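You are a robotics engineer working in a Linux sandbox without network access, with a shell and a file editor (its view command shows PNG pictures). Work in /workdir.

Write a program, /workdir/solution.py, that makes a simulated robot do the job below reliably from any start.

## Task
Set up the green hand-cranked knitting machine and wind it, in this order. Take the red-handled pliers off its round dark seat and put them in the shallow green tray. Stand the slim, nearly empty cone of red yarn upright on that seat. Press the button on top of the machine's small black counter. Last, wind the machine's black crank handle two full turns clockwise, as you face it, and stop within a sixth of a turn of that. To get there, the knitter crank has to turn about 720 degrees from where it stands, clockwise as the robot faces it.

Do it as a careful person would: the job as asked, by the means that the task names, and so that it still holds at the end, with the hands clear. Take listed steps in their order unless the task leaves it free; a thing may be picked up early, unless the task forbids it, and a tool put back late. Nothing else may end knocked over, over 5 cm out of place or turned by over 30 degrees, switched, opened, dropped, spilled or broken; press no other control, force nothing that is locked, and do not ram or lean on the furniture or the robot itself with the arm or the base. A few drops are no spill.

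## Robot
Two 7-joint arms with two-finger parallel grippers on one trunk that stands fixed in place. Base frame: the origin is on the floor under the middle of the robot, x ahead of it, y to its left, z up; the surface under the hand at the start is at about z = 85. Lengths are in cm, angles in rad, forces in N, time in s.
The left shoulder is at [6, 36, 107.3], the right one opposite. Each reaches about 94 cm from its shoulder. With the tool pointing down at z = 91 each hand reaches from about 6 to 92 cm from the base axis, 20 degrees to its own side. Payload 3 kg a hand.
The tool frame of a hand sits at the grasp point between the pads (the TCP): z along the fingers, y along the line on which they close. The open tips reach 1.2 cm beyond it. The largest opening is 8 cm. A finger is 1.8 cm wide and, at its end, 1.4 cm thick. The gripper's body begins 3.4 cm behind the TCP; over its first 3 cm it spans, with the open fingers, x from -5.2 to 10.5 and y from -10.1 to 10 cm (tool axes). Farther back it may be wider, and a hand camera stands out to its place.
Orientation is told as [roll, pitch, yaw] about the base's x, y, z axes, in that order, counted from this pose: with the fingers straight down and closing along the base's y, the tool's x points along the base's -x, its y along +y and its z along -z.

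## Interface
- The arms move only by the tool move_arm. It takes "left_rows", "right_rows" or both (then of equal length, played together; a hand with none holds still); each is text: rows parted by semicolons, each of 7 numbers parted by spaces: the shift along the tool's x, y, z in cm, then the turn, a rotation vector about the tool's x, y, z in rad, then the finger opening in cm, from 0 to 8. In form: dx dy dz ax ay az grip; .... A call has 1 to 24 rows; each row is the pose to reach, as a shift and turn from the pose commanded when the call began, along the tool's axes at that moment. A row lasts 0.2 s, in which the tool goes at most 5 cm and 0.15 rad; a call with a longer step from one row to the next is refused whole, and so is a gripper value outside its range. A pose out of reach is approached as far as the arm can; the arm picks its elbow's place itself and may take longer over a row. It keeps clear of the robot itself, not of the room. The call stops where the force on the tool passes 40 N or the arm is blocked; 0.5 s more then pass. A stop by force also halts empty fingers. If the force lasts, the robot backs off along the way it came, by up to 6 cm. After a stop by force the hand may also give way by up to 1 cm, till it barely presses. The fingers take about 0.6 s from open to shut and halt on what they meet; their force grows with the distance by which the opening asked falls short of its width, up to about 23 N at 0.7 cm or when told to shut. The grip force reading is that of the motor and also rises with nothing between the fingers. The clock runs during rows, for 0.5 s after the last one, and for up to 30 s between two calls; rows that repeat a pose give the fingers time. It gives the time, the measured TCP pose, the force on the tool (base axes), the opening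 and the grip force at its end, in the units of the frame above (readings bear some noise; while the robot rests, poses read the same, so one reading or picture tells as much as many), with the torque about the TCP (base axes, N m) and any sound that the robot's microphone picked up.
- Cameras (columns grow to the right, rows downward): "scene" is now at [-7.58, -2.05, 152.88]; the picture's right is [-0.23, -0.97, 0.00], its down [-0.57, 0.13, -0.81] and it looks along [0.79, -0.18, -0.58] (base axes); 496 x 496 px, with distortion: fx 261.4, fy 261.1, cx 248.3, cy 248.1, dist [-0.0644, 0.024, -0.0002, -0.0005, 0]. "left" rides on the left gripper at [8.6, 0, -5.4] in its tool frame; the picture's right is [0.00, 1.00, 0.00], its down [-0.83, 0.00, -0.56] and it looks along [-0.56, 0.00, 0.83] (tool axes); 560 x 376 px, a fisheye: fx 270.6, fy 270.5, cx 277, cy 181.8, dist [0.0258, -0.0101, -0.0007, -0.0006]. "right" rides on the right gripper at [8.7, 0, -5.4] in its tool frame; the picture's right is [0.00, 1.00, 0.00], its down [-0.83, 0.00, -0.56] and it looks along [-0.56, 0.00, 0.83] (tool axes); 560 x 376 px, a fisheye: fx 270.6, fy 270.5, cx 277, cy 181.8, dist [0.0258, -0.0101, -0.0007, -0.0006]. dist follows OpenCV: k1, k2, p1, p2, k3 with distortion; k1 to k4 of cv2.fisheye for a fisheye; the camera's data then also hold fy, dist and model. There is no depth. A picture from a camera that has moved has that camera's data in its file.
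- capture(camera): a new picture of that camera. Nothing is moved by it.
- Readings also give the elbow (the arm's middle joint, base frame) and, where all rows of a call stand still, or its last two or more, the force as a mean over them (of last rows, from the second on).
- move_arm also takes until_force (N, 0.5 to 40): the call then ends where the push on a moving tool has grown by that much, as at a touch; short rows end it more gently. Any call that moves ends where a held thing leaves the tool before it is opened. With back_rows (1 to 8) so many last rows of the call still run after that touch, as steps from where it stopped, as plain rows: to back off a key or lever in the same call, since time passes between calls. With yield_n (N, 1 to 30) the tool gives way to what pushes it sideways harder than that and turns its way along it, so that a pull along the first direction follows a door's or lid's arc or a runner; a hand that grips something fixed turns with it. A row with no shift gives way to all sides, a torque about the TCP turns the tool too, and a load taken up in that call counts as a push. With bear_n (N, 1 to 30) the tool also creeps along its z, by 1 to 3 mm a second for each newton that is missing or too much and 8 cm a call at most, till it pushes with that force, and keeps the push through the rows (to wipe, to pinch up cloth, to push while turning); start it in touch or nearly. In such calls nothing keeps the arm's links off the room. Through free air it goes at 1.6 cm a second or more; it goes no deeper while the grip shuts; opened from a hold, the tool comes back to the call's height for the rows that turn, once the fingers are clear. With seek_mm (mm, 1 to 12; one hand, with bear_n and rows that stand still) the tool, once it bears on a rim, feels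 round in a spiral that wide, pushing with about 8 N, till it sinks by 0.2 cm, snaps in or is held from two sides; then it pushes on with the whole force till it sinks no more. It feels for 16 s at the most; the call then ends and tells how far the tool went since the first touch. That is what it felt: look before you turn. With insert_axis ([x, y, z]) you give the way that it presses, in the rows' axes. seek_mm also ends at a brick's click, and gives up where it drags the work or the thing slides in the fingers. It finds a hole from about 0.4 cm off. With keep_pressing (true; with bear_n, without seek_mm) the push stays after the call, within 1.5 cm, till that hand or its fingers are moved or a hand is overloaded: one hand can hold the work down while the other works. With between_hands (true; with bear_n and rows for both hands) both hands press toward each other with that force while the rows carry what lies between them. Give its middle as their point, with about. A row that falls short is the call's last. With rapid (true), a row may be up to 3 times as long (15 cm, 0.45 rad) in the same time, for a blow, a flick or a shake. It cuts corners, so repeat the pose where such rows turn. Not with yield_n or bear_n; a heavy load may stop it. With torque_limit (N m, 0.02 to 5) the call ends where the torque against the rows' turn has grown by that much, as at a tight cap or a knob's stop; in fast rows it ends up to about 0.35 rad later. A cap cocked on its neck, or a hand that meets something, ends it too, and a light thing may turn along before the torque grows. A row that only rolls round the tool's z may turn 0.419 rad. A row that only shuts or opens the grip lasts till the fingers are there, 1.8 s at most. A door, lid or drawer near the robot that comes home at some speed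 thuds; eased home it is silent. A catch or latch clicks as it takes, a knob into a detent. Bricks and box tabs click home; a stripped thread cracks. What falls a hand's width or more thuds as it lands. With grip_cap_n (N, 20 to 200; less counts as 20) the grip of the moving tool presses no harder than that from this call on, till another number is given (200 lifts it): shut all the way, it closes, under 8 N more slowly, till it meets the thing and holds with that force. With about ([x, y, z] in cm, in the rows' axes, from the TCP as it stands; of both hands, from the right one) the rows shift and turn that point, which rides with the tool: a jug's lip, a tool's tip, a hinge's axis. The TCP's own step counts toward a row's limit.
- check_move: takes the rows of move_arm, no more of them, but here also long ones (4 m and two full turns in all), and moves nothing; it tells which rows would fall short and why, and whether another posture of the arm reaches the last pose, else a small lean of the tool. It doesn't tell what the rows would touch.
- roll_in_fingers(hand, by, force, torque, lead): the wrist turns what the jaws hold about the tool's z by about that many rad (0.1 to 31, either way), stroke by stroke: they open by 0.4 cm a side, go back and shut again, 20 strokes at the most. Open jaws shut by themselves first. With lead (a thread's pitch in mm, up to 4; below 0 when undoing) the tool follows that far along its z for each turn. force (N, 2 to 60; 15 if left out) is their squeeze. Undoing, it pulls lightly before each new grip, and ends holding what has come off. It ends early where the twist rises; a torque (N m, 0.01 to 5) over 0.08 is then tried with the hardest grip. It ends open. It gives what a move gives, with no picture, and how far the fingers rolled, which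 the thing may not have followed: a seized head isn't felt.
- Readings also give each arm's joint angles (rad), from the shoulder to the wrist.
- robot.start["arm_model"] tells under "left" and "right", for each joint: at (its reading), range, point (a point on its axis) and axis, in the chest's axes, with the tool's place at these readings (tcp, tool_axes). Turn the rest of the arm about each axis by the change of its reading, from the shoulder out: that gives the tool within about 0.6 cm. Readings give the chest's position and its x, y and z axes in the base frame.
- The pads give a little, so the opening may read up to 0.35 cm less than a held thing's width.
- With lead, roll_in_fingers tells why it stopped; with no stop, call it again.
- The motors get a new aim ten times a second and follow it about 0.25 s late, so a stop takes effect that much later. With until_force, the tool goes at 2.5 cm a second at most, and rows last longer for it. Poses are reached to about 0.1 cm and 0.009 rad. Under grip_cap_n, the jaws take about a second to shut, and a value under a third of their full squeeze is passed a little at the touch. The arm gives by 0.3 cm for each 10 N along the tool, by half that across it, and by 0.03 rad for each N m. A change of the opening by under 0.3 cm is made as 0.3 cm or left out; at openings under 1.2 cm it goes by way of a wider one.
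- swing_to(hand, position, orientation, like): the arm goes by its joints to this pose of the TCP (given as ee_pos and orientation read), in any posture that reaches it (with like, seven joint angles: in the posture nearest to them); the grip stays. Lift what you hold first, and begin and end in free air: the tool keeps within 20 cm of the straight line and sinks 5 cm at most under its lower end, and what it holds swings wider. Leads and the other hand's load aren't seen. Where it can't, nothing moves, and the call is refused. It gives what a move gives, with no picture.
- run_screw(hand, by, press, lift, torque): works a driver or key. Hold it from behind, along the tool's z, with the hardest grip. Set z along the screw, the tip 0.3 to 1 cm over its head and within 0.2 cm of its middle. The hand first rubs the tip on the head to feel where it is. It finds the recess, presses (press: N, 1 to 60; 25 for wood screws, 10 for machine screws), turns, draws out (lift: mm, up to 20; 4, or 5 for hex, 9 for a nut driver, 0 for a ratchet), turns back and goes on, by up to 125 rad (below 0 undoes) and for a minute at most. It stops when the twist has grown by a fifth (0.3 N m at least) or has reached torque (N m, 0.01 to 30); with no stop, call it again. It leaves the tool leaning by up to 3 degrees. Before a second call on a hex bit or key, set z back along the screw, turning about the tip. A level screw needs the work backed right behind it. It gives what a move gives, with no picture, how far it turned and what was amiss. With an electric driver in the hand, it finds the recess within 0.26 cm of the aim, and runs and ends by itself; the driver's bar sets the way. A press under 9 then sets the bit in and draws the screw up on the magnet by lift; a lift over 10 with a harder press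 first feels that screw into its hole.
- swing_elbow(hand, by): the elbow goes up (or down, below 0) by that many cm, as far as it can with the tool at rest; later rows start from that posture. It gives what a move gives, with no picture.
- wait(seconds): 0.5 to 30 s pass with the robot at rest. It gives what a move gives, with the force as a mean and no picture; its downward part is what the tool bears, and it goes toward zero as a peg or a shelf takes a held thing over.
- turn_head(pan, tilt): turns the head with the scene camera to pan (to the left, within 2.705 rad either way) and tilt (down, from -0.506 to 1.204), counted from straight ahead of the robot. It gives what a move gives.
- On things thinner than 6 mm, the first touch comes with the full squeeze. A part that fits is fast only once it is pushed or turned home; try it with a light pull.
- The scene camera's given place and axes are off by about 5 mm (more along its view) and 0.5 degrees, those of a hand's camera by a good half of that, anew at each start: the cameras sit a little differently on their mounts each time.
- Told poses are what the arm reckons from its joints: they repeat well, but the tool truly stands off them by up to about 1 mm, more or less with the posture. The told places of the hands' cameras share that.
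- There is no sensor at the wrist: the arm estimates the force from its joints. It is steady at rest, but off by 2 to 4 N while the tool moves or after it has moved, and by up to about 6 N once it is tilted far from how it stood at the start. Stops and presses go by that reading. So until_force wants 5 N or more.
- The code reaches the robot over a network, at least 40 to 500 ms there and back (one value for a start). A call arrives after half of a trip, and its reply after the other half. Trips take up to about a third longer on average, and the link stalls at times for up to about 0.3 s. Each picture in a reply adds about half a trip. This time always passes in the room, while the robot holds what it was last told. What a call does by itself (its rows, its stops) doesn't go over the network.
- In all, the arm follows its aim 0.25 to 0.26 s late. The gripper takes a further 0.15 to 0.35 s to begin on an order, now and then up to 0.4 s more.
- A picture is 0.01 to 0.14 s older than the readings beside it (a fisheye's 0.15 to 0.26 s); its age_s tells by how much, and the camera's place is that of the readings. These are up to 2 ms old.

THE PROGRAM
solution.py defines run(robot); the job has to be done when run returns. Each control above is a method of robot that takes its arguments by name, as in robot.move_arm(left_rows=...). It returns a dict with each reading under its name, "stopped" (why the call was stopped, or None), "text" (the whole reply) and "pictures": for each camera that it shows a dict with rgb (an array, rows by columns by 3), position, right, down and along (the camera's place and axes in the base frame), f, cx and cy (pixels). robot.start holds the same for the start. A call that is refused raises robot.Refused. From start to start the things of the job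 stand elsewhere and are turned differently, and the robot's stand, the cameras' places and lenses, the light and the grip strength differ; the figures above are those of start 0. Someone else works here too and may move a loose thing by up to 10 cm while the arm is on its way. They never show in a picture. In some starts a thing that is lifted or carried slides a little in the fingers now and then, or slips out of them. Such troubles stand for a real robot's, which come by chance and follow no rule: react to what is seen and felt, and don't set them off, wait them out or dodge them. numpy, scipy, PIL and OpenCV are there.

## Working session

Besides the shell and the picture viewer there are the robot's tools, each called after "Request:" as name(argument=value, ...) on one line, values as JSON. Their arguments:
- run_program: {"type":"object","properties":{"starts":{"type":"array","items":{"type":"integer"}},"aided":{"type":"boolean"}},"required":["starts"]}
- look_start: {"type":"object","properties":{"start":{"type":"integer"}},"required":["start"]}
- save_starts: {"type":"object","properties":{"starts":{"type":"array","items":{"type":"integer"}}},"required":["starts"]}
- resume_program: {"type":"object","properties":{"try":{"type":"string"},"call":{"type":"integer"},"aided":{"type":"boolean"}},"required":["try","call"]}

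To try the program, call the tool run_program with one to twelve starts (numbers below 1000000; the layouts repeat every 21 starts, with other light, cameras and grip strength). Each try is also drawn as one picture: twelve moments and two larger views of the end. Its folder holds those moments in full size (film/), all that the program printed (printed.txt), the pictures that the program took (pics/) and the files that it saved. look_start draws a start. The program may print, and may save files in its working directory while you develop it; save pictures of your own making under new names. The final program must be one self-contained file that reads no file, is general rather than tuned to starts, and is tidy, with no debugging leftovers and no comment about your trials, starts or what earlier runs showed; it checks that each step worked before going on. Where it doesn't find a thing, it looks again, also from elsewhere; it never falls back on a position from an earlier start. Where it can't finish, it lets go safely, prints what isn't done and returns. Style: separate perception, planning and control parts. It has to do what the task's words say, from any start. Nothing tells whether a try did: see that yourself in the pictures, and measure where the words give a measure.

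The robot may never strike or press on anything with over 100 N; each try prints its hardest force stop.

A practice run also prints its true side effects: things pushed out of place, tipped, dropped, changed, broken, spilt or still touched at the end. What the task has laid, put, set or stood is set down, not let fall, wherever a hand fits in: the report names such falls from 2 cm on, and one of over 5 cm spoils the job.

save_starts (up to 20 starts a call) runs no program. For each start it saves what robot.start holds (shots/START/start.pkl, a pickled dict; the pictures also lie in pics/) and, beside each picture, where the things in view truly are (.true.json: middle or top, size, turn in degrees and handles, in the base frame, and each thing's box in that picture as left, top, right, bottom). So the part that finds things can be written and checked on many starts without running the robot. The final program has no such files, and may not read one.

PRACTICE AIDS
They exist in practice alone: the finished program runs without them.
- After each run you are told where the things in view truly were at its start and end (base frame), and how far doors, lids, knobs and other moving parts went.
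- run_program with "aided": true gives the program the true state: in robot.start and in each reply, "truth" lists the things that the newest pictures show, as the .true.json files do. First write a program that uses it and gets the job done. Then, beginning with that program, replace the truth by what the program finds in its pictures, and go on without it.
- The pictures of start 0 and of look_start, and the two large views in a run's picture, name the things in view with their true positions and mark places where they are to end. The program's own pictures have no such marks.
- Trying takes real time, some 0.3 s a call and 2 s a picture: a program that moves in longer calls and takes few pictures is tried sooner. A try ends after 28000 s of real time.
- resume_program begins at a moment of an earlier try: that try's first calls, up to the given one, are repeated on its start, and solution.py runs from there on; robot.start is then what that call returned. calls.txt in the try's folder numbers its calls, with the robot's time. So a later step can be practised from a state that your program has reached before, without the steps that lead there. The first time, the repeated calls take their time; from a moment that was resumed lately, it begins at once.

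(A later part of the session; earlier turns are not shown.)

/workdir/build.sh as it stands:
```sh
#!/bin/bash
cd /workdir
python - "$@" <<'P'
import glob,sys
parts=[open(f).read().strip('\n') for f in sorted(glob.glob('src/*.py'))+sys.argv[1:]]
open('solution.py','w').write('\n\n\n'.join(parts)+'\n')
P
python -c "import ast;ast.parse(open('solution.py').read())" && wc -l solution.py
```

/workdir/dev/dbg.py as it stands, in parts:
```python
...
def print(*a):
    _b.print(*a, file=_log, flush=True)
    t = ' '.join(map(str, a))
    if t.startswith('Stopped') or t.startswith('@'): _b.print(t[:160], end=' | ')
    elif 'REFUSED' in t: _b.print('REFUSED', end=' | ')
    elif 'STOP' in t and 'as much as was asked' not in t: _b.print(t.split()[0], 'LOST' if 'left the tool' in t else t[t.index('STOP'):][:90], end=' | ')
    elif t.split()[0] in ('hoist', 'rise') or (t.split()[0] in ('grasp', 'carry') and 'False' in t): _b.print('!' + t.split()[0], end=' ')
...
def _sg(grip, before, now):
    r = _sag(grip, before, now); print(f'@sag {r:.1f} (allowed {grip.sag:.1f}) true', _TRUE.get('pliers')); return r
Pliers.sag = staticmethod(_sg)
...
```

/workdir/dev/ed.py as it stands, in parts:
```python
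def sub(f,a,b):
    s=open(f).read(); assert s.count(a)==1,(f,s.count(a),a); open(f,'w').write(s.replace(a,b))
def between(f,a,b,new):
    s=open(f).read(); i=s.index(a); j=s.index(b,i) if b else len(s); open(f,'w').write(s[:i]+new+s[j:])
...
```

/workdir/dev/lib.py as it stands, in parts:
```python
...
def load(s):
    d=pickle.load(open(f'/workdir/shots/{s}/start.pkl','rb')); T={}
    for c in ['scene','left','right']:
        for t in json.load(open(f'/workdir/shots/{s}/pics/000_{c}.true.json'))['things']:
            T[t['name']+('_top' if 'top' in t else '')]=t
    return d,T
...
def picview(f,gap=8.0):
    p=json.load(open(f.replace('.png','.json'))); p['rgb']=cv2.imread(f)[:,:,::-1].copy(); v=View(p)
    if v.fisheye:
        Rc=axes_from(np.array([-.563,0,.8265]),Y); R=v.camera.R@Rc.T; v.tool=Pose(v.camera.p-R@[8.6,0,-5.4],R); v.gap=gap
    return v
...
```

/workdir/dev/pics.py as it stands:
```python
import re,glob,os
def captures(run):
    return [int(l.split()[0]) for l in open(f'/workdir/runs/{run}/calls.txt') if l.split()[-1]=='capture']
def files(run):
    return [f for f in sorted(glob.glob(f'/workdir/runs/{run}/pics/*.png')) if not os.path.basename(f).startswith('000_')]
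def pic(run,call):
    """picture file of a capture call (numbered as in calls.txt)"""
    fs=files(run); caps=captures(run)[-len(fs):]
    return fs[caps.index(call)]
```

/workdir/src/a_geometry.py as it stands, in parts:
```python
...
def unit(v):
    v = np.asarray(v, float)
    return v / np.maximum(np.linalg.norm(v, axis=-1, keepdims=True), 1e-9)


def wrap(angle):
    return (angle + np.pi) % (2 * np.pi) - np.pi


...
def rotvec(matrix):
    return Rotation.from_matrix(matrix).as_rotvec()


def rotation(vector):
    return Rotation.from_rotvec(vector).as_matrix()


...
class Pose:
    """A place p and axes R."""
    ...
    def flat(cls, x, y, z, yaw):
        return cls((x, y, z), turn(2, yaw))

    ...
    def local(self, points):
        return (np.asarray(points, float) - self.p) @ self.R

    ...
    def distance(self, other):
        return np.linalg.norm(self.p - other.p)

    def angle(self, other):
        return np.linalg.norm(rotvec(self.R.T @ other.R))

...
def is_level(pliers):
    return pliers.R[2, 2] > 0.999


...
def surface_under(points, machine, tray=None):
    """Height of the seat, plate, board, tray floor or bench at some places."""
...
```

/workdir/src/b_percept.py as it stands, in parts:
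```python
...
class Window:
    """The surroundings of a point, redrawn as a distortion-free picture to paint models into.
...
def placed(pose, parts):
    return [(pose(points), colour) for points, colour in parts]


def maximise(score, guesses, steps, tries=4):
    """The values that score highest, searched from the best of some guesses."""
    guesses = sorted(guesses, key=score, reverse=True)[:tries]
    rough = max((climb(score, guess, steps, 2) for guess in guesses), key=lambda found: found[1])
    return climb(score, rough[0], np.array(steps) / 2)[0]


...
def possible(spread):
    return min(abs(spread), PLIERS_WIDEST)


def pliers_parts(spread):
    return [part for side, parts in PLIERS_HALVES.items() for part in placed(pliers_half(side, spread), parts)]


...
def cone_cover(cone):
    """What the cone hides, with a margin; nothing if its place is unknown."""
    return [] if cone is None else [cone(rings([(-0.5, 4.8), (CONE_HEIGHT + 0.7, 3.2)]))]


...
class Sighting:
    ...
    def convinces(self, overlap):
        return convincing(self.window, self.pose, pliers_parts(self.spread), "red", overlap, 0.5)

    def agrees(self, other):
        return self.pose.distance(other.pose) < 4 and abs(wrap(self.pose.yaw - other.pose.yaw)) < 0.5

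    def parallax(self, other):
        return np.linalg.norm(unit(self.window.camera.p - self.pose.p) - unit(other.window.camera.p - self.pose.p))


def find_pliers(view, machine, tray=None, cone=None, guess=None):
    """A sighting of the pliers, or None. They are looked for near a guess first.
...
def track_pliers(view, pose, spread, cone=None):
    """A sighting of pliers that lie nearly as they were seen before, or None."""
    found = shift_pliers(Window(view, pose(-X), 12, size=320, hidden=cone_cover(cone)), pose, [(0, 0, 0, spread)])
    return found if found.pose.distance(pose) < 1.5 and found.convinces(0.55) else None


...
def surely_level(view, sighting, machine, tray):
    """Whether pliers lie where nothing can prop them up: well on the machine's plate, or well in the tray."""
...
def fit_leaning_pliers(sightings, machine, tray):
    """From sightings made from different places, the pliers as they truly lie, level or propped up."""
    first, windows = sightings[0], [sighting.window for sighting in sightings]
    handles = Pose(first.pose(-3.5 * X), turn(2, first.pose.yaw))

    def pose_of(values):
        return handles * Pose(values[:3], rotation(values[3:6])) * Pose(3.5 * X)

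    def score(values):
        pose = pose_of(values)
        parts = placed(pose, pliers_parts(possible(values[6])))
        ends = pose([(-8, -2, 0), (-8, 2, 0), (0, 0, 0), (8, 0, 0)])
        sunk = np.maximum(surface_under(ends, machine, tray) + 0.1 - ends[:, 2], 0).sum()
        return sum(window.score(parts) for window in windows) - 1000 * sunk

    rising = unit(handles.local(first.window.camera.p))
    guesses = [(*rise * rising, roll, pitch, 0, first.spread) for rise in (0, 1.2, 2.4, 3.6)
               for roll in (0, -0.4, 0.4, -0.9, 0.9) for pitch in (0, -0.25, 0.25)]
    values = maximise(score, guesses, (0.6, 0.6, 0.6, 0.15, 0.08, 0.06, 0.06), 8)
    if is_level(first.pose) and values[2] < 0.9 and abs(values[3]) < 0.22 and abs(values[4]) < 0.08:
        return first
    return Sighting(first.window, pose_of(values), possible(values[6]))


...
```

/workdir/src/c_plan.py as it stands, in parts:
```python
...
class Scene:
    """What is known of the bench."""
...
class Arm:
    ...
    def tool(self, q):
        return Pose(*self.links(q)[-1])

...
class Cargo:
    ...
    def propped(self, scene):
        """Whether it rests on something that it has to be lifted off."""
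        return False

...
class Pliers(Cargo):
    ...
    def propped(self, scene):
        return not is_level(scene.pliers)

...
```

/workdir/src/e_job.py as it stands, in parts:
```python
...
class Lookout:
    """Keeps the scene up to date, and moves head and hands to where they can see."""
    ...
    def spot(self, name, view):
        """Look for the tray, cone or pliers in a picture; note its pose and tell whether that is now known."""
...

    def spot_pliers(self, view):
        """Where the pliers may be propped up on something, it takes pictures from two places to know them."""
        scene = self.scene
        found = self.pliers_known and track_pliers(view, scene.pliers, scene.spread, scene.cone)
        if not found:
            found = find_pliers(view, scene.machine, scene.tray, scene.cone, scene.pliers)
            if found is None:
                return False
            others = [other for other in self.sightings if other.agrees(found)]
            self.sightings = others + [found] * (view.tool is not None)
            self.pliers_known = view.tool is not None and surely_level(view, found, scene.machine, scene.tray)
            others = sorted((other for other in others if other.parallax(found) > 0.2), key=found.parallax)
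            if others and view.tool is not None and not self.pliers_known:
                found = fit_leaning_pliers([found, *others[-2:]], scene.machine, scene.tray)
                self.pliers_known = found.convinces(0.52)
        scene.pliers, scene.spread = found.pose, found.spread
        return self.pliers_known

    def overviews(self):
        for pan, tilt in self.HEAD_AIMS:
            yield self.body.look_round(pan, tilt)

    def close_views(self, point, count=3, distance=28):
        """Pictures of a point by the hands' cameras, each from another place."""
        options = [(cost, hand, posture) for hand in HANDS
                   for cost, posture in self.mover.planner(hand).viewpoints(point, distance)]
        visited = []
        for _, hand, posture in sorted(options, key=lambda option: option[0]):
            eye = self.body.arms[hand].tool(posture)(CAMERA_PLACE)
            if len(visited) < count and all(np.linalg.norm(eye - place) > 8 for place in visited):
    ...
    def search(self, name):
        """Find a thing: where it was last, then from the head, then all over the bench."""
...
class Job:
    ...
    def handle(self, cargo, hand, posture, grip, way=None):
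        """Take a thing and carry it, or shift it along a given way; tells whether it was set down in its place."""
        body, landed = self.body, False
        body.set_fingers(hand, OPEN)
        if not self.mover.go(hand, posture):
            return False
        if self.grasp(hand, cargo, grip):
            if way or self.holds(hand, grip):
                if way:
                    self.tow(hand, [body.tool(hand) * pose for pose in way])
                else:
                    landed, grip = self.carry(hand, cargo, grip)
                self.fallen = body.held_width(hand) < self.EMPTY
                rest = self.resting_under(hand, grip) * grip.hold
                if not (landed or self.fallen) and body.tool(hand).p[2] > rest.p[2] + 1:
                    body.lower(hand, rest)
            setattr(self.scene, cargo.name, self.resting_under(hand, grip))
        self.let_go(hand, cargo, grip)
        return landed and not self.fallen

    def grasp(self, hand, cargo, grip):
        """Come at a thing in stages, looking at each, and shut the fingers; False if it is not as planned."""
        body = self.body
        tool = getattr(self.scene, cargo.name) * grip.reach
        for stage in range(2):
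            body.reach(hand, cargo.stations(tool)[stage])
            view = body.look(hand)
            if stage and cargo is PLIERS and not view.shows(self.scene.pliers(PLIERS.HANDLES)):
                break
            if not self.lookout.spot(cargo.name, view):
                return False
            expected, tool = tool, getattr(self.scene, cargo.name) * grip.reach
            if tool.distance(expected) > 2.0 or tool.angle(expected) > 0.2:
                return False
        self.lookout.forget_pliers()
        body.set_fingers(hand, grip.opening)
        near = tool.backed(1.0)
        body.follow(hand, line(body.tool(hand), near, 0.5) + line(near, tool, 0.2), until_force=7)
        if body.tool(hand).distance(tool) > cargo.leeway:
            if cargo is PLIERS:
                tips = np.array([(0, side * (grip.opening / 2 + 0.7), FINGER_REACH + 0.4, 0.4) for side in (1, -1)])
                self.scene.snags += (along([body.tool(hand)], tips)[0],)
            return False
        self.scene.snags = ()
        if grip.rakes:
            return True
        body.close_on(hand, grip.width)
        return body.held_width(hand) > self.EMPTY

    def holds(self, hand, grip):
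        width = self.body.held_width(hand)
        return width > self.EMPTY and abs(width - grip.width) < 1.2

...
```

```bash
cd /workdir && cat dev/lean.py; grep -l "^go " runs/*/log.txt | tr '\n' ' '; for r in $(grep -l "^go " runs/*/log.txt); do ls $(dirname $r)/pics 2>/dev/null | wc -l; done | tr '\n' ' '
```

```text
exec(open('/workdir/dev/lib.py').read()); exec(open('/workdir/dev/pics.py').read())
def episodes(runs):
    """groups of hand pictures of pliers at one true pose"""
    for run in runs:
        L=open(f'/workdir/runs/{run}/log.txt').read().split('\n'); true=None; group=[]; mach=tray=cone=None
        for l in L+['      true pliers [0,0,0] 0 0']:
            if m:=re.match(r'\s+#(\d+) capture (\w+)',l): call=int(m[1]); cam=m[2]
            if m:=re.search(r'gap=([\d.]+)',l): gap=float(m[1])
            if m:=re.search(r"refine_machine.*True, '\[(.*?)\]",l): mach=Pose(np.array(m[1].split(),float))
            if m:=re.search(r"spot tray True \[(.*?)\] rpy \[(.*?)\]",l): tray=Pose.flat(*np.array(m[1].split(),float),np.radians(float(m[2].split()[2])))
            if m:=re.search(r"spot cone True mid \[(.*?)\]",l): cone=Pose(np.array(m[1].split(),float)-8.7*Z)
            if m:=re.match(r'\s+true pliers (\[.*\]) (\S+) (\S+)',l):
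                new=(np.array(eval(m[1])),float(m[2]),float(m[3]))
                if true is None or np.abs(new[0]-true[0]).max()>.25:
                    if len(group)>1: yield run,true,group
                    group=[]
                true=new
            if l.startswith('spot pliers') and true and cam!='scene' and mach and len(group)<4: group.append((call,cam,gap,mach,tray,cone))
if __name__=='__main__':
    out=[]
    for run,true,group in episodes(sys.argv[2:]):
        S=[]
        for call,cam,gap,mach,tray,cone in group:
            f=find_pliers(picview(pic(run,call),gap),mach,tray,cone)
            if f and np.linalg.norm(f.pose.p-true[0])<5: S.append((call,cam,f,mach,tray))
        if len(S)>1 and surface_under(true[0],mach)<87: out.append((run,true,S))
    pickle.dump(out,open(sys.argv[1],'wb'))
runs/031_start13/log.txt runs/031_start16/log.txt runs/031_start2/log.txt runs/031_start20/log.txt runs/031_start6/log.txt runs/031_start8/log.txt runs/033_start1/log.txt runs/033_start13/log.txt runs/033_start16/log.txt runs/033_start20/log.txt runs/033_start6/log.txt runs/033_start8/log.txt runs/035_start1/log.txt runs/035_start13/log.txt runs/035_start16/log.txt runs/035_start20/log.txt runs/035_start6/log.txt runs/035_start8/log.txt runs/040_start13/log.txt runs/040_start16/log.txt runs/040_start6/log.txt runs/040_start8/log.txt runs/050_start12/log.txt runs/050_start2/log.txt runs/050_start4/log.txt runs/050_start6/log.txt runs/052_start12/log.txt runs/052_start2/log.txt runs/052_start4/log.txt runs/052_start9/log.txt runs/057_start110/log.txt runs/057_start129/log.txt runs/057_start184/log.txt runs/057_start3/log.txt runs/057_start6/log.txt runs/057_start9/log.txt 0 0 0 0 0 0 0 0 0 0 0 0 0 0 0 0 0 0 138 104 140 132 76 140 126 96 78 76 78 76 176 154 216 152 224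 172 
```

```bash
cd /workdir && cat > dev/lean3.py <<'E'
exec(open('/workdir/dev/lib.py').read()); exec(open('/workdir/dev/pics.py').read()); Y=np.eye(3)[1]
def episodes(run):
    L=open(f'/workdir/runs/{run}/log.txt').read().split('\n'); true=None; group=[]; mach=tray=cone=None; near=None
    for l in L:
        if m:=re.match(r'\s+#(\d+) capture (\w+)',l): call=int(m[1]); cam=m[2]
        if m:=re.search(r'gap=([\d.]+)',l): gap=float(m[1])
        if m:=re.search(r"refine_machine.*True, '\[(.*?)\]",l): mach=Pose(np.array(m[1].split(),float))
        if m:=re.search(r"spot tray True \[(.*?)\] rpy \[(.*?)\]",l): tray=Pose.flat(*np.array(m[1].split(),float),np.radians(float(m[2].split()[2])))
        if m:=re.search(r"spot cone True mid \[(.*?)\]",l): cone=Pose(np.array(m[1].split(),float)-8.7*Z)
        if m:=re.match(r'\s+true pliers (\[.*\]) (\S+) (\S+)',l): true=(np.array(eval(m[1])),float(m[2]),float(m[3]))
        if l.startswith('let_go'): group=[]; near=None
        if l.startswith('go '): near=[]
        if l.startswith('spot pliers') and true and cam!='scene' and mach: (group if near is None else near).append((call,gap))
        if l.startswith('grasp') and near and len(group)>1 and 8<=true[2]<=172: yield run,true,group,near,mach,tray,cone
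if __name__=='__main__':
    out=[]
    for run in sorted(r[5:] for r in glob.glob('runs/0[45][027]_*') if glob.glob(r+'/pics/*.png') and os.path.exists(r+'/log.txt')):
        for run,true,group,near,mach,tray,cone in episodes(run):
            lo=Lookout(None,None,Scene(mach,tray,cone,None))
            for call,gap in group: ok=lo.spot('pliers',picview(pic(run,call),gap))
            if not ok: continue
            out.append((run,near[0][0],true,lo.scene,lo.sightings,[picview(pic(run,c),g) for c,g in near]))
    pickle.dump(out,open('/tmp/l3.pkl','wb')); print(len(out))
E
time python dev/lean3.py
```

```text
70
real	1m27.624s
user	1m22.289s
sys	0m2.726s
```

```bash
cd /workdir && cat > dev/lean4.py <<'E'
exec(open('/workdir/dev/lib.py').read())
D=pickle.load(open('/tmp/l3.pkl','rb'))
def refit(pose, spread, windows, machine, tray):
    handles = pose * Pose(-3.5 * X)
    def pose_of(v): return handles * Pose(v[:3], rotation(v[3:6])) * Pose(3.5 * X)
    def score(v):
        pose = pose_of(v); parts = placed(pose, pliers_parts(possible(v[6])))
        ends = pose([(-8, -2, 0), (-8, 2, 0), (0, 0, 0), (8, 0, 0)])
        sunk = np.maximum(surface_under(ends, machine, tray) + 0.1 - ends[:, 2], 0).sum()
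        return sum(w.score(parts) for w in windows) - 1000 * sunk
    guesses=[(0,0,z,r,p,0,spread) for z in (0,0.7,-0.7) for r in (0,.3,-.3) for p in (0,.12,-.12)]
    v = maximise(score, guesses, (0.6, 0.6, 0.6, 0.15, 0.08, 0.06, 0.06), 4)
    return pose_of(v), possible(v[6])
def err(p,true):
    tilt=min(true[2],180-true[2]); s=1 if true[2]<90 else -1
    e=p.local(true[0])+(0,0.75*s,0)
    return np.array([*e,np.degrees(np.arccos(min(p.R[2,2],1)))-tilt,np.degrees(wrap(p.yaw-np.radians(true[1])))])
if __name__=='__main__':
  R=[]
  for run,call,true,sc,S,near in D[int(sys.argv[1])::2]:
    p,s=sc.pliers,sc.spread; q,t=p,s; W=[x.window for x in S][-3:]; e0=err(p,true)
    for v in near:
        f=track_pliers(v,p,s,sc.cone)
        if f: p,s=f.pose,f.spread
        W.append(Window(v,q(-X),12,size=320,hidden=cone_cover(sc.cone)))
        q,t=refit(q,t,W,sc.machine,sc.tray)
    R.append([e0,err(p,true),err(q,true)])
    print(run[1:3],run[9:],call,'tilt',true[2],f'sp {s:.2f} {t:.2f}',*[x.round(1) for x in R[-1]])
  pickle.dump(R,open(f'/tmp/r{sys.argv[1]}.pkl','wb'))
E
(OMP_NUM_THREADS=1 python dev/lean4.py 0 > /tmp/o0 &  OMP_NUM_THREADS=1 python dev/lean4.py 1 > /tmp/o1; wait); cat /tmp/o0 | sed 's/  */ /g' | head -36; python -c "
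import pickle,numpy as np
R=np.array(pickle.load(open('/tmp/r0.pkl','rb'))+pickle.load(open('/tmp/r1.pkl','rb')))
print(np.median(R,0).round(2));print(np.abs(R).mean(0).round(2)); print(np.percentile(np.abs(R),90,axis=0).round(2))"
```

```text
40 13 59 tilt 15.0 sp 0.04 0.01 [ 0.1 -0.1 0.3 1.6 0.8] [0.3 0.2 0.2 1.6 0.8] [ 0.1 -0.1 -0.1 3.8 0.3]
40 13 137 tilt 32.0 sp 0.16 0.13 [ 0.1 0.2 0.8 -2. -0.7] [ 0.3 -0. 0.9 -2. 0.9] [ 0.3 -0.2 0.1 5.3 -1.1]
40 13 171 tilt 18.0 sp 0.06 0.04 [-0.1 0.1 -0.3 -1. -1.5] [ 0.3 -0.3 -0.3 -1. -1.5] [-0.1 0.1 -0.3 -1. -1.5]
40 16 70 tilt 25.0 sp 0.08 0.00 [ 0. -0.1 1. -14.3 -0.1] [ -1. -0.5 1.2 -14.3 0.5] [ 0.1 -0.2 0.1 -6.7 0.1]
40 6 57 tilt 49.0 sp 0.08 0.06 [-0.6 -0.6 1. 3.3 -1.9] [ 0.4 -0.9 0.8 3.3 -1.4] [-0.4 -0.4 0.6 5.5 -1.9]
40 6 136 tilt 24.0 sp 0.26 0.14 [-0.5 0.7 1.5 -0.8 1.9] [-2.1 0.8 1.1 -0.8 4.4] [-1. 0.5 1. 4.1 1.3]
40 6 189 tilt 47.0 sp 0.50 0.47 [ 0. -0.4 0.3 0.9 -6.7] [ 0.6 -0.3 0.4 0.9 -5.8] [ 0.2 -0.5 0.3 1.3 -6.9]
40 8 107 tilt 16.0 sp 0.00 0.00 [ 0.3 0.2 -0.4 5. -1.3] [ 0.3 0.3 -0.3 5. -0.4] [ 0.3 0.2 -0.4 5.4 -1.1]
40 8 144 tilt 16.0 sp 0.03 0.00 [ 0.1 0. 0.9 -0.3 0.7] [ 0.9 0.1 0.7 -0.3 -0.2] [ 0.2 -0. 0.2 1.2 -0.4]
40 8 233 tilt 22.0 sp 0.01 0.01 [-0.3 0.2 0.5 -5.1 -0.6] [-0. 0.3 0.4 -5.1 0.3] [-0.1 0.2 0.5 -7. -0.2]
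50 2 205 tilt 21.0 sp 0.37 0.35 [ -0. -0.4 0.1 -1.7 -10.2] [ -0.1 -0.6 0.1 -1.7 -10. ] [ -0. -0.4 0.1 -2.4 -10.3]
57 110 65 tilt 27.0 sp 0.07 0.02 [ 0.2 -0. 2.2 -12.3 -2.8] [ -0.7 0.4 2.4 -12.3 -0.8] [ -0. 0. 0.7 -13.3 -2.9]
57 110 181 tilt 21.0 sp 0.24 0.18 [-0.4 0. 0.5 0.1 -3.8] [-0.2 -0.1 0.6 0.1 -3.3] [-0.2 -0. 0.4 2.4 -3.3]
57 110 247 tilt 21.0 sp 0.51 0.53 [ 0.1 -0.8 0.4 5. -11.4] [ 0.8 -1.2 0.5 5. -11.6] [ 0.5 -0.9 1. 4. -11.1]
57 110 281 tilt 25.0 sp 0.45 0.34 [ 0.1 -0.6 0.4 2.4 -8.1] [ 2.1 -1.1 0.4 2.4 -8.1] [ 0.3 -0.6 0.5 3.1 -7.8]
57 129 111 tilt 24.0 sp 0.38 0.37 [ 0.4 -0.8 0.4 2.1 -7.8] [ 0.3 -0.6 0.3 2.1 -7.8] [ 0.3 -0.8 0.4 1.6 -7.8]
57 129 252 tilt 12.0 sp 0.11 0.13 [-0.3 -0.5 -0.6 -3.7 -3. ] [-0. -0.5 -0.6 -3.7 -2.8] [-0.1 -0.5 0.1 3.7 -2.4]
57 184 98 tilt 20.0 sp 0.27 0.24 [ 0.1 -0.6 0.2 2. -6.7] [ 0.1 -0.7 0.2 2. -6.7] [ 0.1 -0.7 0.2 2.1 -6.6]
57 184 178 tilt 22.0 sp 0.07 0.02 [ 0.1 -0. 0.6 -6. -0.5] [-0.9 -0.4 0.9 -6. -0.7] [-0.1 0. 0.4 1.9 0.3]
57 184 213 tilt 13.0 sp 0.29 0.24 [ 0.1 -0.6 1.1 -4.8 -6. ] [-0.2 -1. 1.2 -4.8 -6.7] [ 0.1 -0.6 0.3 2.1 -6.8]
57 184 242 tilt 22.0 sp 0.17 0.10 [-0.2 -0.3 0.7 -0.3 -3. ] [-0.3 -0.4 0.7 -0.3 -3.2] [-0. -0.3 0.3 2.6 -3.2]
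57 184 264 tilt 22.0 sp 0.23 0.16 [-0.2 -0.7 0.7 0.7 -4.7] [-0.8 -0.9 0.5 0.7 -6.3] [-0.6 -0.7 0.9 -1.9 -4.1]
57 3 87 tilt 15.0 sp 0.00 0.00 [-0. 0.1 -0.3 -1. 0.1] [ 0.1 0. -0.3 -1. -0.3] [ 0. 0.1 -0.3 0. 0.1]
57 3 146 tilt 25.0 sp 0.21 0.22 [-0. -0.6 -0.1 -5.2 -6.5] [-0.4 -0.5 -0. -5.2 -6.1] [-0. -0.6 -0. -3.2 -6.2]
57 3 213 tilt 37.0 sp 0.08 0.08 [-0.1 -0.3 0.1 -1.5 -3.3] [-0.3 -0.2 0.1 -1.5 -2.9] [-0.1 -0.3 0. -1.3 -3.2]
57 6 59 tilt 45.0 sp 0.09 0.09 [-0.2 0.2 0.3 -0.6 0.9] [ 0.1 0.2 0.3 -0.6 2. ] [-0. 0.3 0.4 1.1 0.8]
57 6 122 tilt 19.0 sp 0.03 0.01 [ 0.1 -0.1 0.6 -1.4 0.6] [-0.1 -0.2 0.6 -1.4 -0.3] [-0. -0.2 0.4 -1.2 0.5]
57 6 162 tilt 16.0 sp 0.01 0.02 [-0.2 -0.2 0.6 0.4 -0.7] [-0.2 -0.1 0.6 0.4 -0.7] [-0.2 -0.2 0.5 1.1 -0.9]
57 6 217 tilt 24.0 sp 0.16 0.13 [-0.5 0. 0.8 2. 0.1] [-0.6 0.1 0.7 2. 0.6] [-0.5 0. 0.8 2. 0.1]
57 6 258 tilt 21.0 sp 0.41 0.43 [ 0.1 -1.1 -0.2 -5.4 -11.5] [ 0.4 -0.8 -0.1 -5.4 -11.7] [ 0.2 -1. 0.1 -1.3 -11.7]
57 6 309 tilt 158.0 sp 0.08 0.05 [-0.3 -0.4 0.4 3.5 0.6] [-0.4 -0.4 0.4 3.5 -0.5] [-0.3 -0.4 0.4 2.5 0.7]
57 6 348 tilt 159.0 sp 0.43 0.42 [-0. 0.9 0.2 4.5 12.1] [ 0.4 1.2 0.1 4.5 12.1] [ 0.1 1. 0.1 2.9 11.7]
57 9 67 tilt 25.0 sp 0.03 0.02 [ 0.6 -0.1 0.1 -10.7 -1.7] [ 0.7 0.1 0.1 -10.7 -1.7] [ 0.5 -0.1 0.5 -8.5 -1.8]
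57 9 133 tilt 16.0 sp 0.04 0.04 [ 0.2 -0.4 -0.2 10.3 -0.6] [ 0.5 -0.3 -0.4 10.3 0.1] [ 0.3 -0.2 -0.5 5.1 -1. ]
57 9 198 tilt 19.0 sp 0.12 0.10 [-0.1 -0.4 0.2 1. -3.3] [-0.4 -0.3 0.1 1. -2.3] [-0.3 -0.4 -0.2 4.6 -2.9]
[[-0.01 -0.15  0.39  0.42 -1.34]
 [-0.05 -0.2   0.38  0.42 -0.8 ]
 [-0.03 -0.22  0.33  1.71 -1.09]]
[[0.21 0.36 0.53 4.13 3.23]
 [0.45 0.4  0.52 4.13 3.2 ]
 [0.2  0.35 0.38 2.95 3.09]]
[[ 0.47  0.79  1.01 10.31 10.19]
 [ 0.92  0.86  0.96 10.31 10.01]
 [ 0.46  0.8   0.68  5.47 10.25]]
```

```bash
cd /workdir && cat > /tmp/e.py <<'E'
exec(open('/workdir/dev/ed.py').read())
sub(B,'''    rising = unit(handles.local(first.window.camera.p))
    guesses = [(*rise * rising, roll, pitch, 0, first.spread) for rise in (0, 1.2, 2.4, 3.6)
               for roll in (0, -0.4, 0.4, -0.9, 0.9) for pitch in (0, -0.25, 0.25)]
''','''    rising, lean = unit(handles.local(first.window.camera.p)), rotvec(handles.R.T @ first.pose.R)
    guesses = [(*rise * rising, roll, pitch, 0, first.spread) for rise in (0, 1.2, 2.4, 3.6)
               for roll in (0, -0.4, 0.4, -0.9, 0.9) for pitch in (0, -0.25, 0.25)]
    if not is_level(first.pose):
        guesses += [(0, 0, rise, *lean + (roll, pitch, 0), first.spread) for rise in (0, -0.7, 0.7, 1.4)
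                    for roll in (0, -0.3, 0.3) for pitch in (0, -0.12, 0.12)]
''')
between(E,'    def spot_pliers(self, view):','    def overviews(self):','''    def spot_pliers(self, view):
        """Where the pliers may be propped up on something, it takes pictures from two places to know them."""
        scene = self.scene
        found = self.pliers_known and self.follow_pliers(view)
        if not found:
            found = find_pliers(view, scene.machine, scene.tray, scene.cone, scene.pliers)
            if found is None:
                return False
            others = [other for other in self.sightings if other.agrees(found)]
            self.sightings = others + [found] * (view.tool is not None)
            self.pliers_known = view.tool is not None and surely_level(view, found, scene.machine, scene.tray)
            others = sorted((other for other in others if other.parallax(found) > 0.2), key=found.parallax)
            if others and view.tool is not None and not self.pliers_known:
                found = fit_leaning_pliers([found, *others[-2:]], scene.machine, scene.tray)
                self.pliers_known = found.convinces(0.52)
        scene.pliers, scene.spread = found.pose, found.spread
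        return self.pliers_known

    def follow_pliers(self, view):
        """A sighting of the pliers where they are known to lie, or None. The first few also tell their lean better."""
        scene = self.scene
        found = track_pliers(view, scene.pliers, scene.spread, scene.cone)
        if found is None or is_level(found.pose) or view.tool is None or len(self.sightings) > 4:
            return found
        self.sightings.append(replace(found, pose=scene.pliers))
        refined = fit_leaning_pliers(self.sightings[::-1], scene.machine, scene.tray)
        return refined if refined.convinces(0.55) else found

''')
sub(E,'''            if tool.distance(expected) > 2.0 or tool.angle(expected) > 0.2:
                return False
''','''            if tool.distance(expected) > 2.0 or tool.angle(expected) > (0.1 if cargo.propped(self.scene) else 0.2):
                return False
''')
sub(E,'''            if way or self.holds(hand, grip):
''','''            if (way and not cargo.propped(self.scene)) or self.holds(hand, grip):
''')
E
python /tmp/e.py; cat dev/ed.py; grep -n "def overviews" -B3 src/e_job.py
cat > dev/lean5.py <<'E'
__name__='x'; exec(open('/workdir/dev/lean4.py').read().replace("D=pickle.load","import __main__\nD=pickle.load"))
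R=[]
for run,call,true,sc,S,near in D[int(sys.argv[1])::2]:
    lo=Lookout(None,None,sc); lo.sightings=S; lo.pliers_known=True; e0=err(sc.pliers,true); ch=[]; t=time.time()
    for v in near:
        b=sc.pliers; ok=lo.spot('pliers',v); ch.append(f'{int(ok)} {b.angle(sc.pliers):.2f}')
    R.append([e0,err(sc.pliers,true)])
    print(run[1:3],run[9:],call,'tilt',true[2],len(S),ch,*[x[:4].round(1) for x in R[-1]],f'{time.time()-t:.0f}s')
pickle.dump(R,open(f'/tmp/r{sys.argv[1]}.pkl','wb'))
E
sed -i "s/^__name__='x'; exec(open('\/workdir\/dev\/lean4.py').read().*/exec(open('\/workdir\/dev\/lean4.py').read().split(\"if __name__\")[0])/" dev/lean5.py
(OMP_NUM_THREADS=1 python dev/lean5.py 0 > /tmp/o0 &  OMP_NUM_THREADS=1 python dev/lean5.py 1 > /tmp/o1; wait); cat /tmp/o1 | sed 's/  */ /g' | head -36; python -c "
import pickle,numpy as np
R=np.array(pickle.load(open('/tmp/r0.pkl','rb'))+pickle.load(open('/tmp/r1.pkl','rb')))
print(np.median(R,0).round(2));print(np.abs(R).mean(0).round(2)); print(np.percentile(np.abs(R),90,axis=0).round(2))"
```

```text
def sub(f,a,b):
    s=open(f).read(); assert s.count(a)==1,(f,s.count(a),a); open(f,'w').write(s.replace(a,b))
def between(f,a,b,new):
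    s=open(f).read(); i=s.index(a); j=s.index(b,i) if b else len(s); open(f,'w').write(s[:i]+new+s[j:])
A,B,C,D,E=['/workdir/src/'+n+'.py' for n in ('a_geometry','b_percept','c_plan','d_control','e_job')]
57-        refined = fit_leaning_pliers(self.sightings[::-1], scene.machine, scene.tray)
58-        return refined if refined.convinces(0.55) else found
59-
60:    def overviews(self):
40 13 100 tilt 20.0 4 ['1 0.26', '1 0.10'] [ 0.3 0. -0.5 -1.5] [ 0.1 -0.2 0. -1.7] 2s
40 13 153 tilt 33.0 4 ['1 0.04', '1 0.20'] [ 0.3 0. 0.3 -13.9] [ 0.1 -0. -0.2 -3. ] 2s
40 13 246 tilt 14.0 4 ['1 0.03', '1 0.05'] [ 0.3 0.2 -0.4 3.4] [-0.1 0.4 -0.6 2.4] 2s
40 16 182 tilt 54.0 4 ['1 0.04', '1 0.03'] [-0. 0.8 0.7 7.1] [0. 0.6 0.6 6.6] 2s
40 6 100 tilt 16.0 4 ['1 0.08', '1 0.03'] [-0. -0.1 -0.3 4.9] [ 0.1 -0.1 0.1 1.6] 2s
40 6 150 tilt 23.0 4 ['1 0.05', '1 0.03'] [-0.5 0.2 0.9 1.8] [-0.4 0.1 0.5 3.8] 2s
40 8 68 tilt 13.0 4 ['1 0.21', '1 0.02'] [ 0.2 0.1 -0.1 6.2] [ 0.2 0.2 -0.1 2. ] 2s
40 8 126 tilt 16.0 5 ['1 0.39', '1 0.01'] [ 0.2 -0. 0.3 11.6] [-0.1 -0.2 0.4 -3.1] 2s
40 8 155 tilt 16.0 4 ['1 0.13', '1 0.00'] [-0.1 0.2 -0.1 2.6] [-0.1 0. 0.2 2.6] 2s
50 2 190 tilt 22.0 4 ['1 0.35', '1 0.07'] [ 0.6 -1.1 2. -12. ] [ 0.2 -0.7 -0.2 3.3] 2s
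50 6 132 tilt 12.0 4 ['1 0.09', '1 0.00'] [-0.2 0.1 -0. 3.2] [-0. 0.1 0.3 0.8] 1s
57 110 80 tilt 23.0 4 ['1 0.01', '1 0.04'] [0.1 0.2 0.5 0.4] [-0. 0.1 0.4 -1.4] 2s
57 110 223 tilt 29.0 5 ['1 0.01', '1 0.03'] [-0.3 -0.3 0.2 3.4] [-0.2 -0.1 0.1 2.5] 2s
57 110 267 tilt 33.0 4 ['1 0.13', '1 0.16'] [ -0. -0.3 1. -18.8] [-0. -0.2 0.6 -5.4] 2s
57 129 88 tilt 30.0 4 ['1 0.04', '1 0.00'] [ 0.2 -0.3 -0.1 4.1] [ 0. -0.2 -0.3 1.9] 2s
57 129 149 tilt 17.0 4 ['1 0.04', '1 0.04'] [ 0.2 -0.7 0.4 -1.1] [ 0.3 -0.7 0.6 -2.7] 2s
57 184 73 tilt 23.0 5 ['1 0.03', '1 0.05'] [-0.1 -0.3 0.2 5. ] [-0.1 -0.3 0.3 2.7] 2s
57 184 137 tilt 22.0 4 ['1 0.04', '1 0.01'] [-0.4 -0.5 0.9 -3.7] [-0.1 -0.5 0.6 -1.3] 2s
57 184 194 tilt 22.0 4 ['1 0.01', '1 0.03'] [-0. -0.1 0.4 0.2] [-0.2 -0.1 0.3 -1.4] 2s
57 184 227 tilt 13.0 3 ['1 0.03'] [ 0.1 -0.6 0.6 -0.3] [ 0.1 -0.5 0.5 -0.7] 1s
57 184 252 tilt 22.0 4 ['1 0.08', '1 0.10'] [-0.2 -0.6 0.9 -0.6] [-0.3 -0.4 0.5 1.6] 2s
57 184 294 tilt 20.0 3 ['1 0.03'] [ 0.3 -0.8 0.4 5.9] [ 0.2 -0.8 0.5 4.1] 1s
57 3 130 tilt 27.0 4 ['1 0.23', '1 0.02'] [ 0.6 -0. 0.6 -4.7] [ 0. -0.1 -0. -0.5] 2s
57 3 170 tilt 11.0 4 ['1 0.00', '1 0.04'] [-0. -0.8 0.2 -1.4] [ 0. -0.8 0.3 0.8] 2s
57 3 257 tilt 15.0 5 ['1 0.19', '1 0.04'] [-0.1 -0. 0.5 4.8] [-0.2 -0.1 0.2 -0.5] 2s
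57 6 82 tilt 11.0 4 ['1 0.01', '1 0.02'] [-0.1 -0.2 0.4 0.4] [ 0.1 -0.1 0.4 0.2] 2s
57 6 140 tilt 16.0 4 ['1 0.03', '1 0.20'] [-0.1 -0.3 0.3 0.6] [ 0.1 -0.1 0.4 -1.1] 2s
57 6 203 tilt 25.0 4 ['1 0.23', '1 0.09'] [-0.4 0.4 1.6 -5.9] [-0.5 0.1 0.6 6.6] 2s
57 6 233 tilt 24.0 5 ['1 0.02', '1 0.01'] [-0.4 -0.1 0.5 5. ] [-0.5 -0.1 0.5 3.9] 2s
57 6 274 tilt 32.0 4 ['1 0.04', '1 0.05'] [ 0.3 0. -0.3 5.2] [-0.1 -0.3 0. 2.9] 2s
57 6 325 tilt 158.0 5 ['1 0.08', '1 0.04'] [-0.4 -0.3 0.6 5.5] [-0.2 -0.2 0.1 3.7] 2s
57 6 364 tilt 144.0 4 ['1 0.08', '1 0.01'] [0.2 0.7 0.6 5. ] [-0. 0.6 0.4 9.2] 2s
57 9 111 tilt 39.0 5 ['1 0.00', '1 0.09'] [ 0.3 -0.3 -0.2 -7.5] [ 0.4 -0.3 -0.2 -2.2] 2s
57 9 154 tilt 16.0 4 ['1 0.01', '1 0.00'] [ 0.2 -0.3 -0.5 7.3] [ 0.2 -0.3 -0.4 7. ] 1s
57 9 281 tilt 17.0 3 ['1 0.30'] [ 0.6 -1.2 1.1 -1. ] [ 0.8 -1.1 -0.4 0.8] 1s
[[-0.01 -0.15  0.39  0.42 -1.34]
 [-0.02 -0.15  0.26  1.65 -1.19]]
[[0.21 0.36 0.53 4.13 3.23]
 [0.63 0.39 0.39 3.64 7.91]]
[[ 0.47  0.79  1.01 10.31 10.19]
 [ 0.49  0.8   0.61  6.99 11.28]]
```

```bash
cd /workdir && cat /tmp/o0 | sed 's/  */ /g' | grep -v "'1 0.0[0-9]', '1 0.0[0-9]'"
```

```text
40 13 171 tilt 18.0 4 ['1 0.01'] [-0.1 0.1 -0.3 -1. ] [ 0.1 0. -0.1 -1.4] 1s
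40 16 70 tilt 25.0 4 ['1 0.24', '1 0.04'] [ 0. -0.1 1. -14.3] [ 0.1 -0.2 0.2 -3.4] 2s
40 6 136 tilt 24.0 4 ['1 0.21', '1 0.07'] [-0.5 0.7 1.5 -0.8] [-1.2 0.7 0.6 10.9] 2s
40 8 144 tilt 16.0 3 ['1 0.10', '0 3.11'] [ 0.1 0. 0.9 -0.3] [-11.7 1.7 2.1 -16. ] 2s
57 110 65 tilt 27.0 4 ['1 0.25', '1 0.03'] [ 0.2 -0. 2.2 -12.3] [ -0. 0. 0.5 -15.9] 2s
57 110 247 tilt 21.0 4 ['1 0.10', '1 0.00'] [ 0.1 -0.8 0.4 5. ] [ 1. -1.2 0.5 -0.5] 2s
57 110 281 tilt 25.0 3 ['1 0.03', '0 2.89'] [ 0.1 -0.6 0.4 2.4] [-18. 2.2 2.9 15.1] 2s
57 129 252 tilt 12.0 4 ['1 0.11', '1 0.08'] [-0.3 -0.5 -0.6 -3.7] [-0.2 -0.5 -0.2 -0.9] 2s
57 184 213 tilt 13.0 4 ['1 0.12', '1 0.00'] [ 0.1 -0.6 1.1 -4.8] [ 0.2 -0.6 0.4 1. ] 2s
57 6 59 tilt 45.0 4 ['1 0.12', '1 0.00'] [-0.2 0.2 0.3 -0.6] [-0.1 0.6 0.5 6.3] 2s
57 6 122 tilt 19.0 4 ['1 0.15', '1 0.02'] [ 0.1 -0.1 0.6 -1.4] [-0. -0.1 0.5 -0.9] 2s
57 6 258 tilt 21.0 3 ['1 0.19'] [ 0.1 -1.1 -0.2 -5.4] [ 0.2 -1.1 0.1 5.4] 1s
57 9 67 tilt 25.0 4 ['1 0.08', '1 0.12'] [ 0.6 -0.1 0.1 -10.7] [ 0.6 -0. 0.4 -9.9] 2s
57 9 133 tilt 16.0 4 ['1 0.26', '1 0.02'] [ 0.2 -0.4 -0.2 10.3] [ 0.4 -0.2 -0.4 3.9] 2s
57 9 198 tilt 19.0 4 ['1 0.15', '1 0.15'] [-0.1 -0.4 0.2 1. ] [-0.2 -0.3 -0.3 3.4] 2s
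```

```bash
cd /workdir && sed -i "s/print(f'@sag {r:.1f}/print(f'sag {r:.1f}/" dev/dbg.py && ./build.sh dev/dbg.py dev/rim.py
```

```text
2383 solution.py
```

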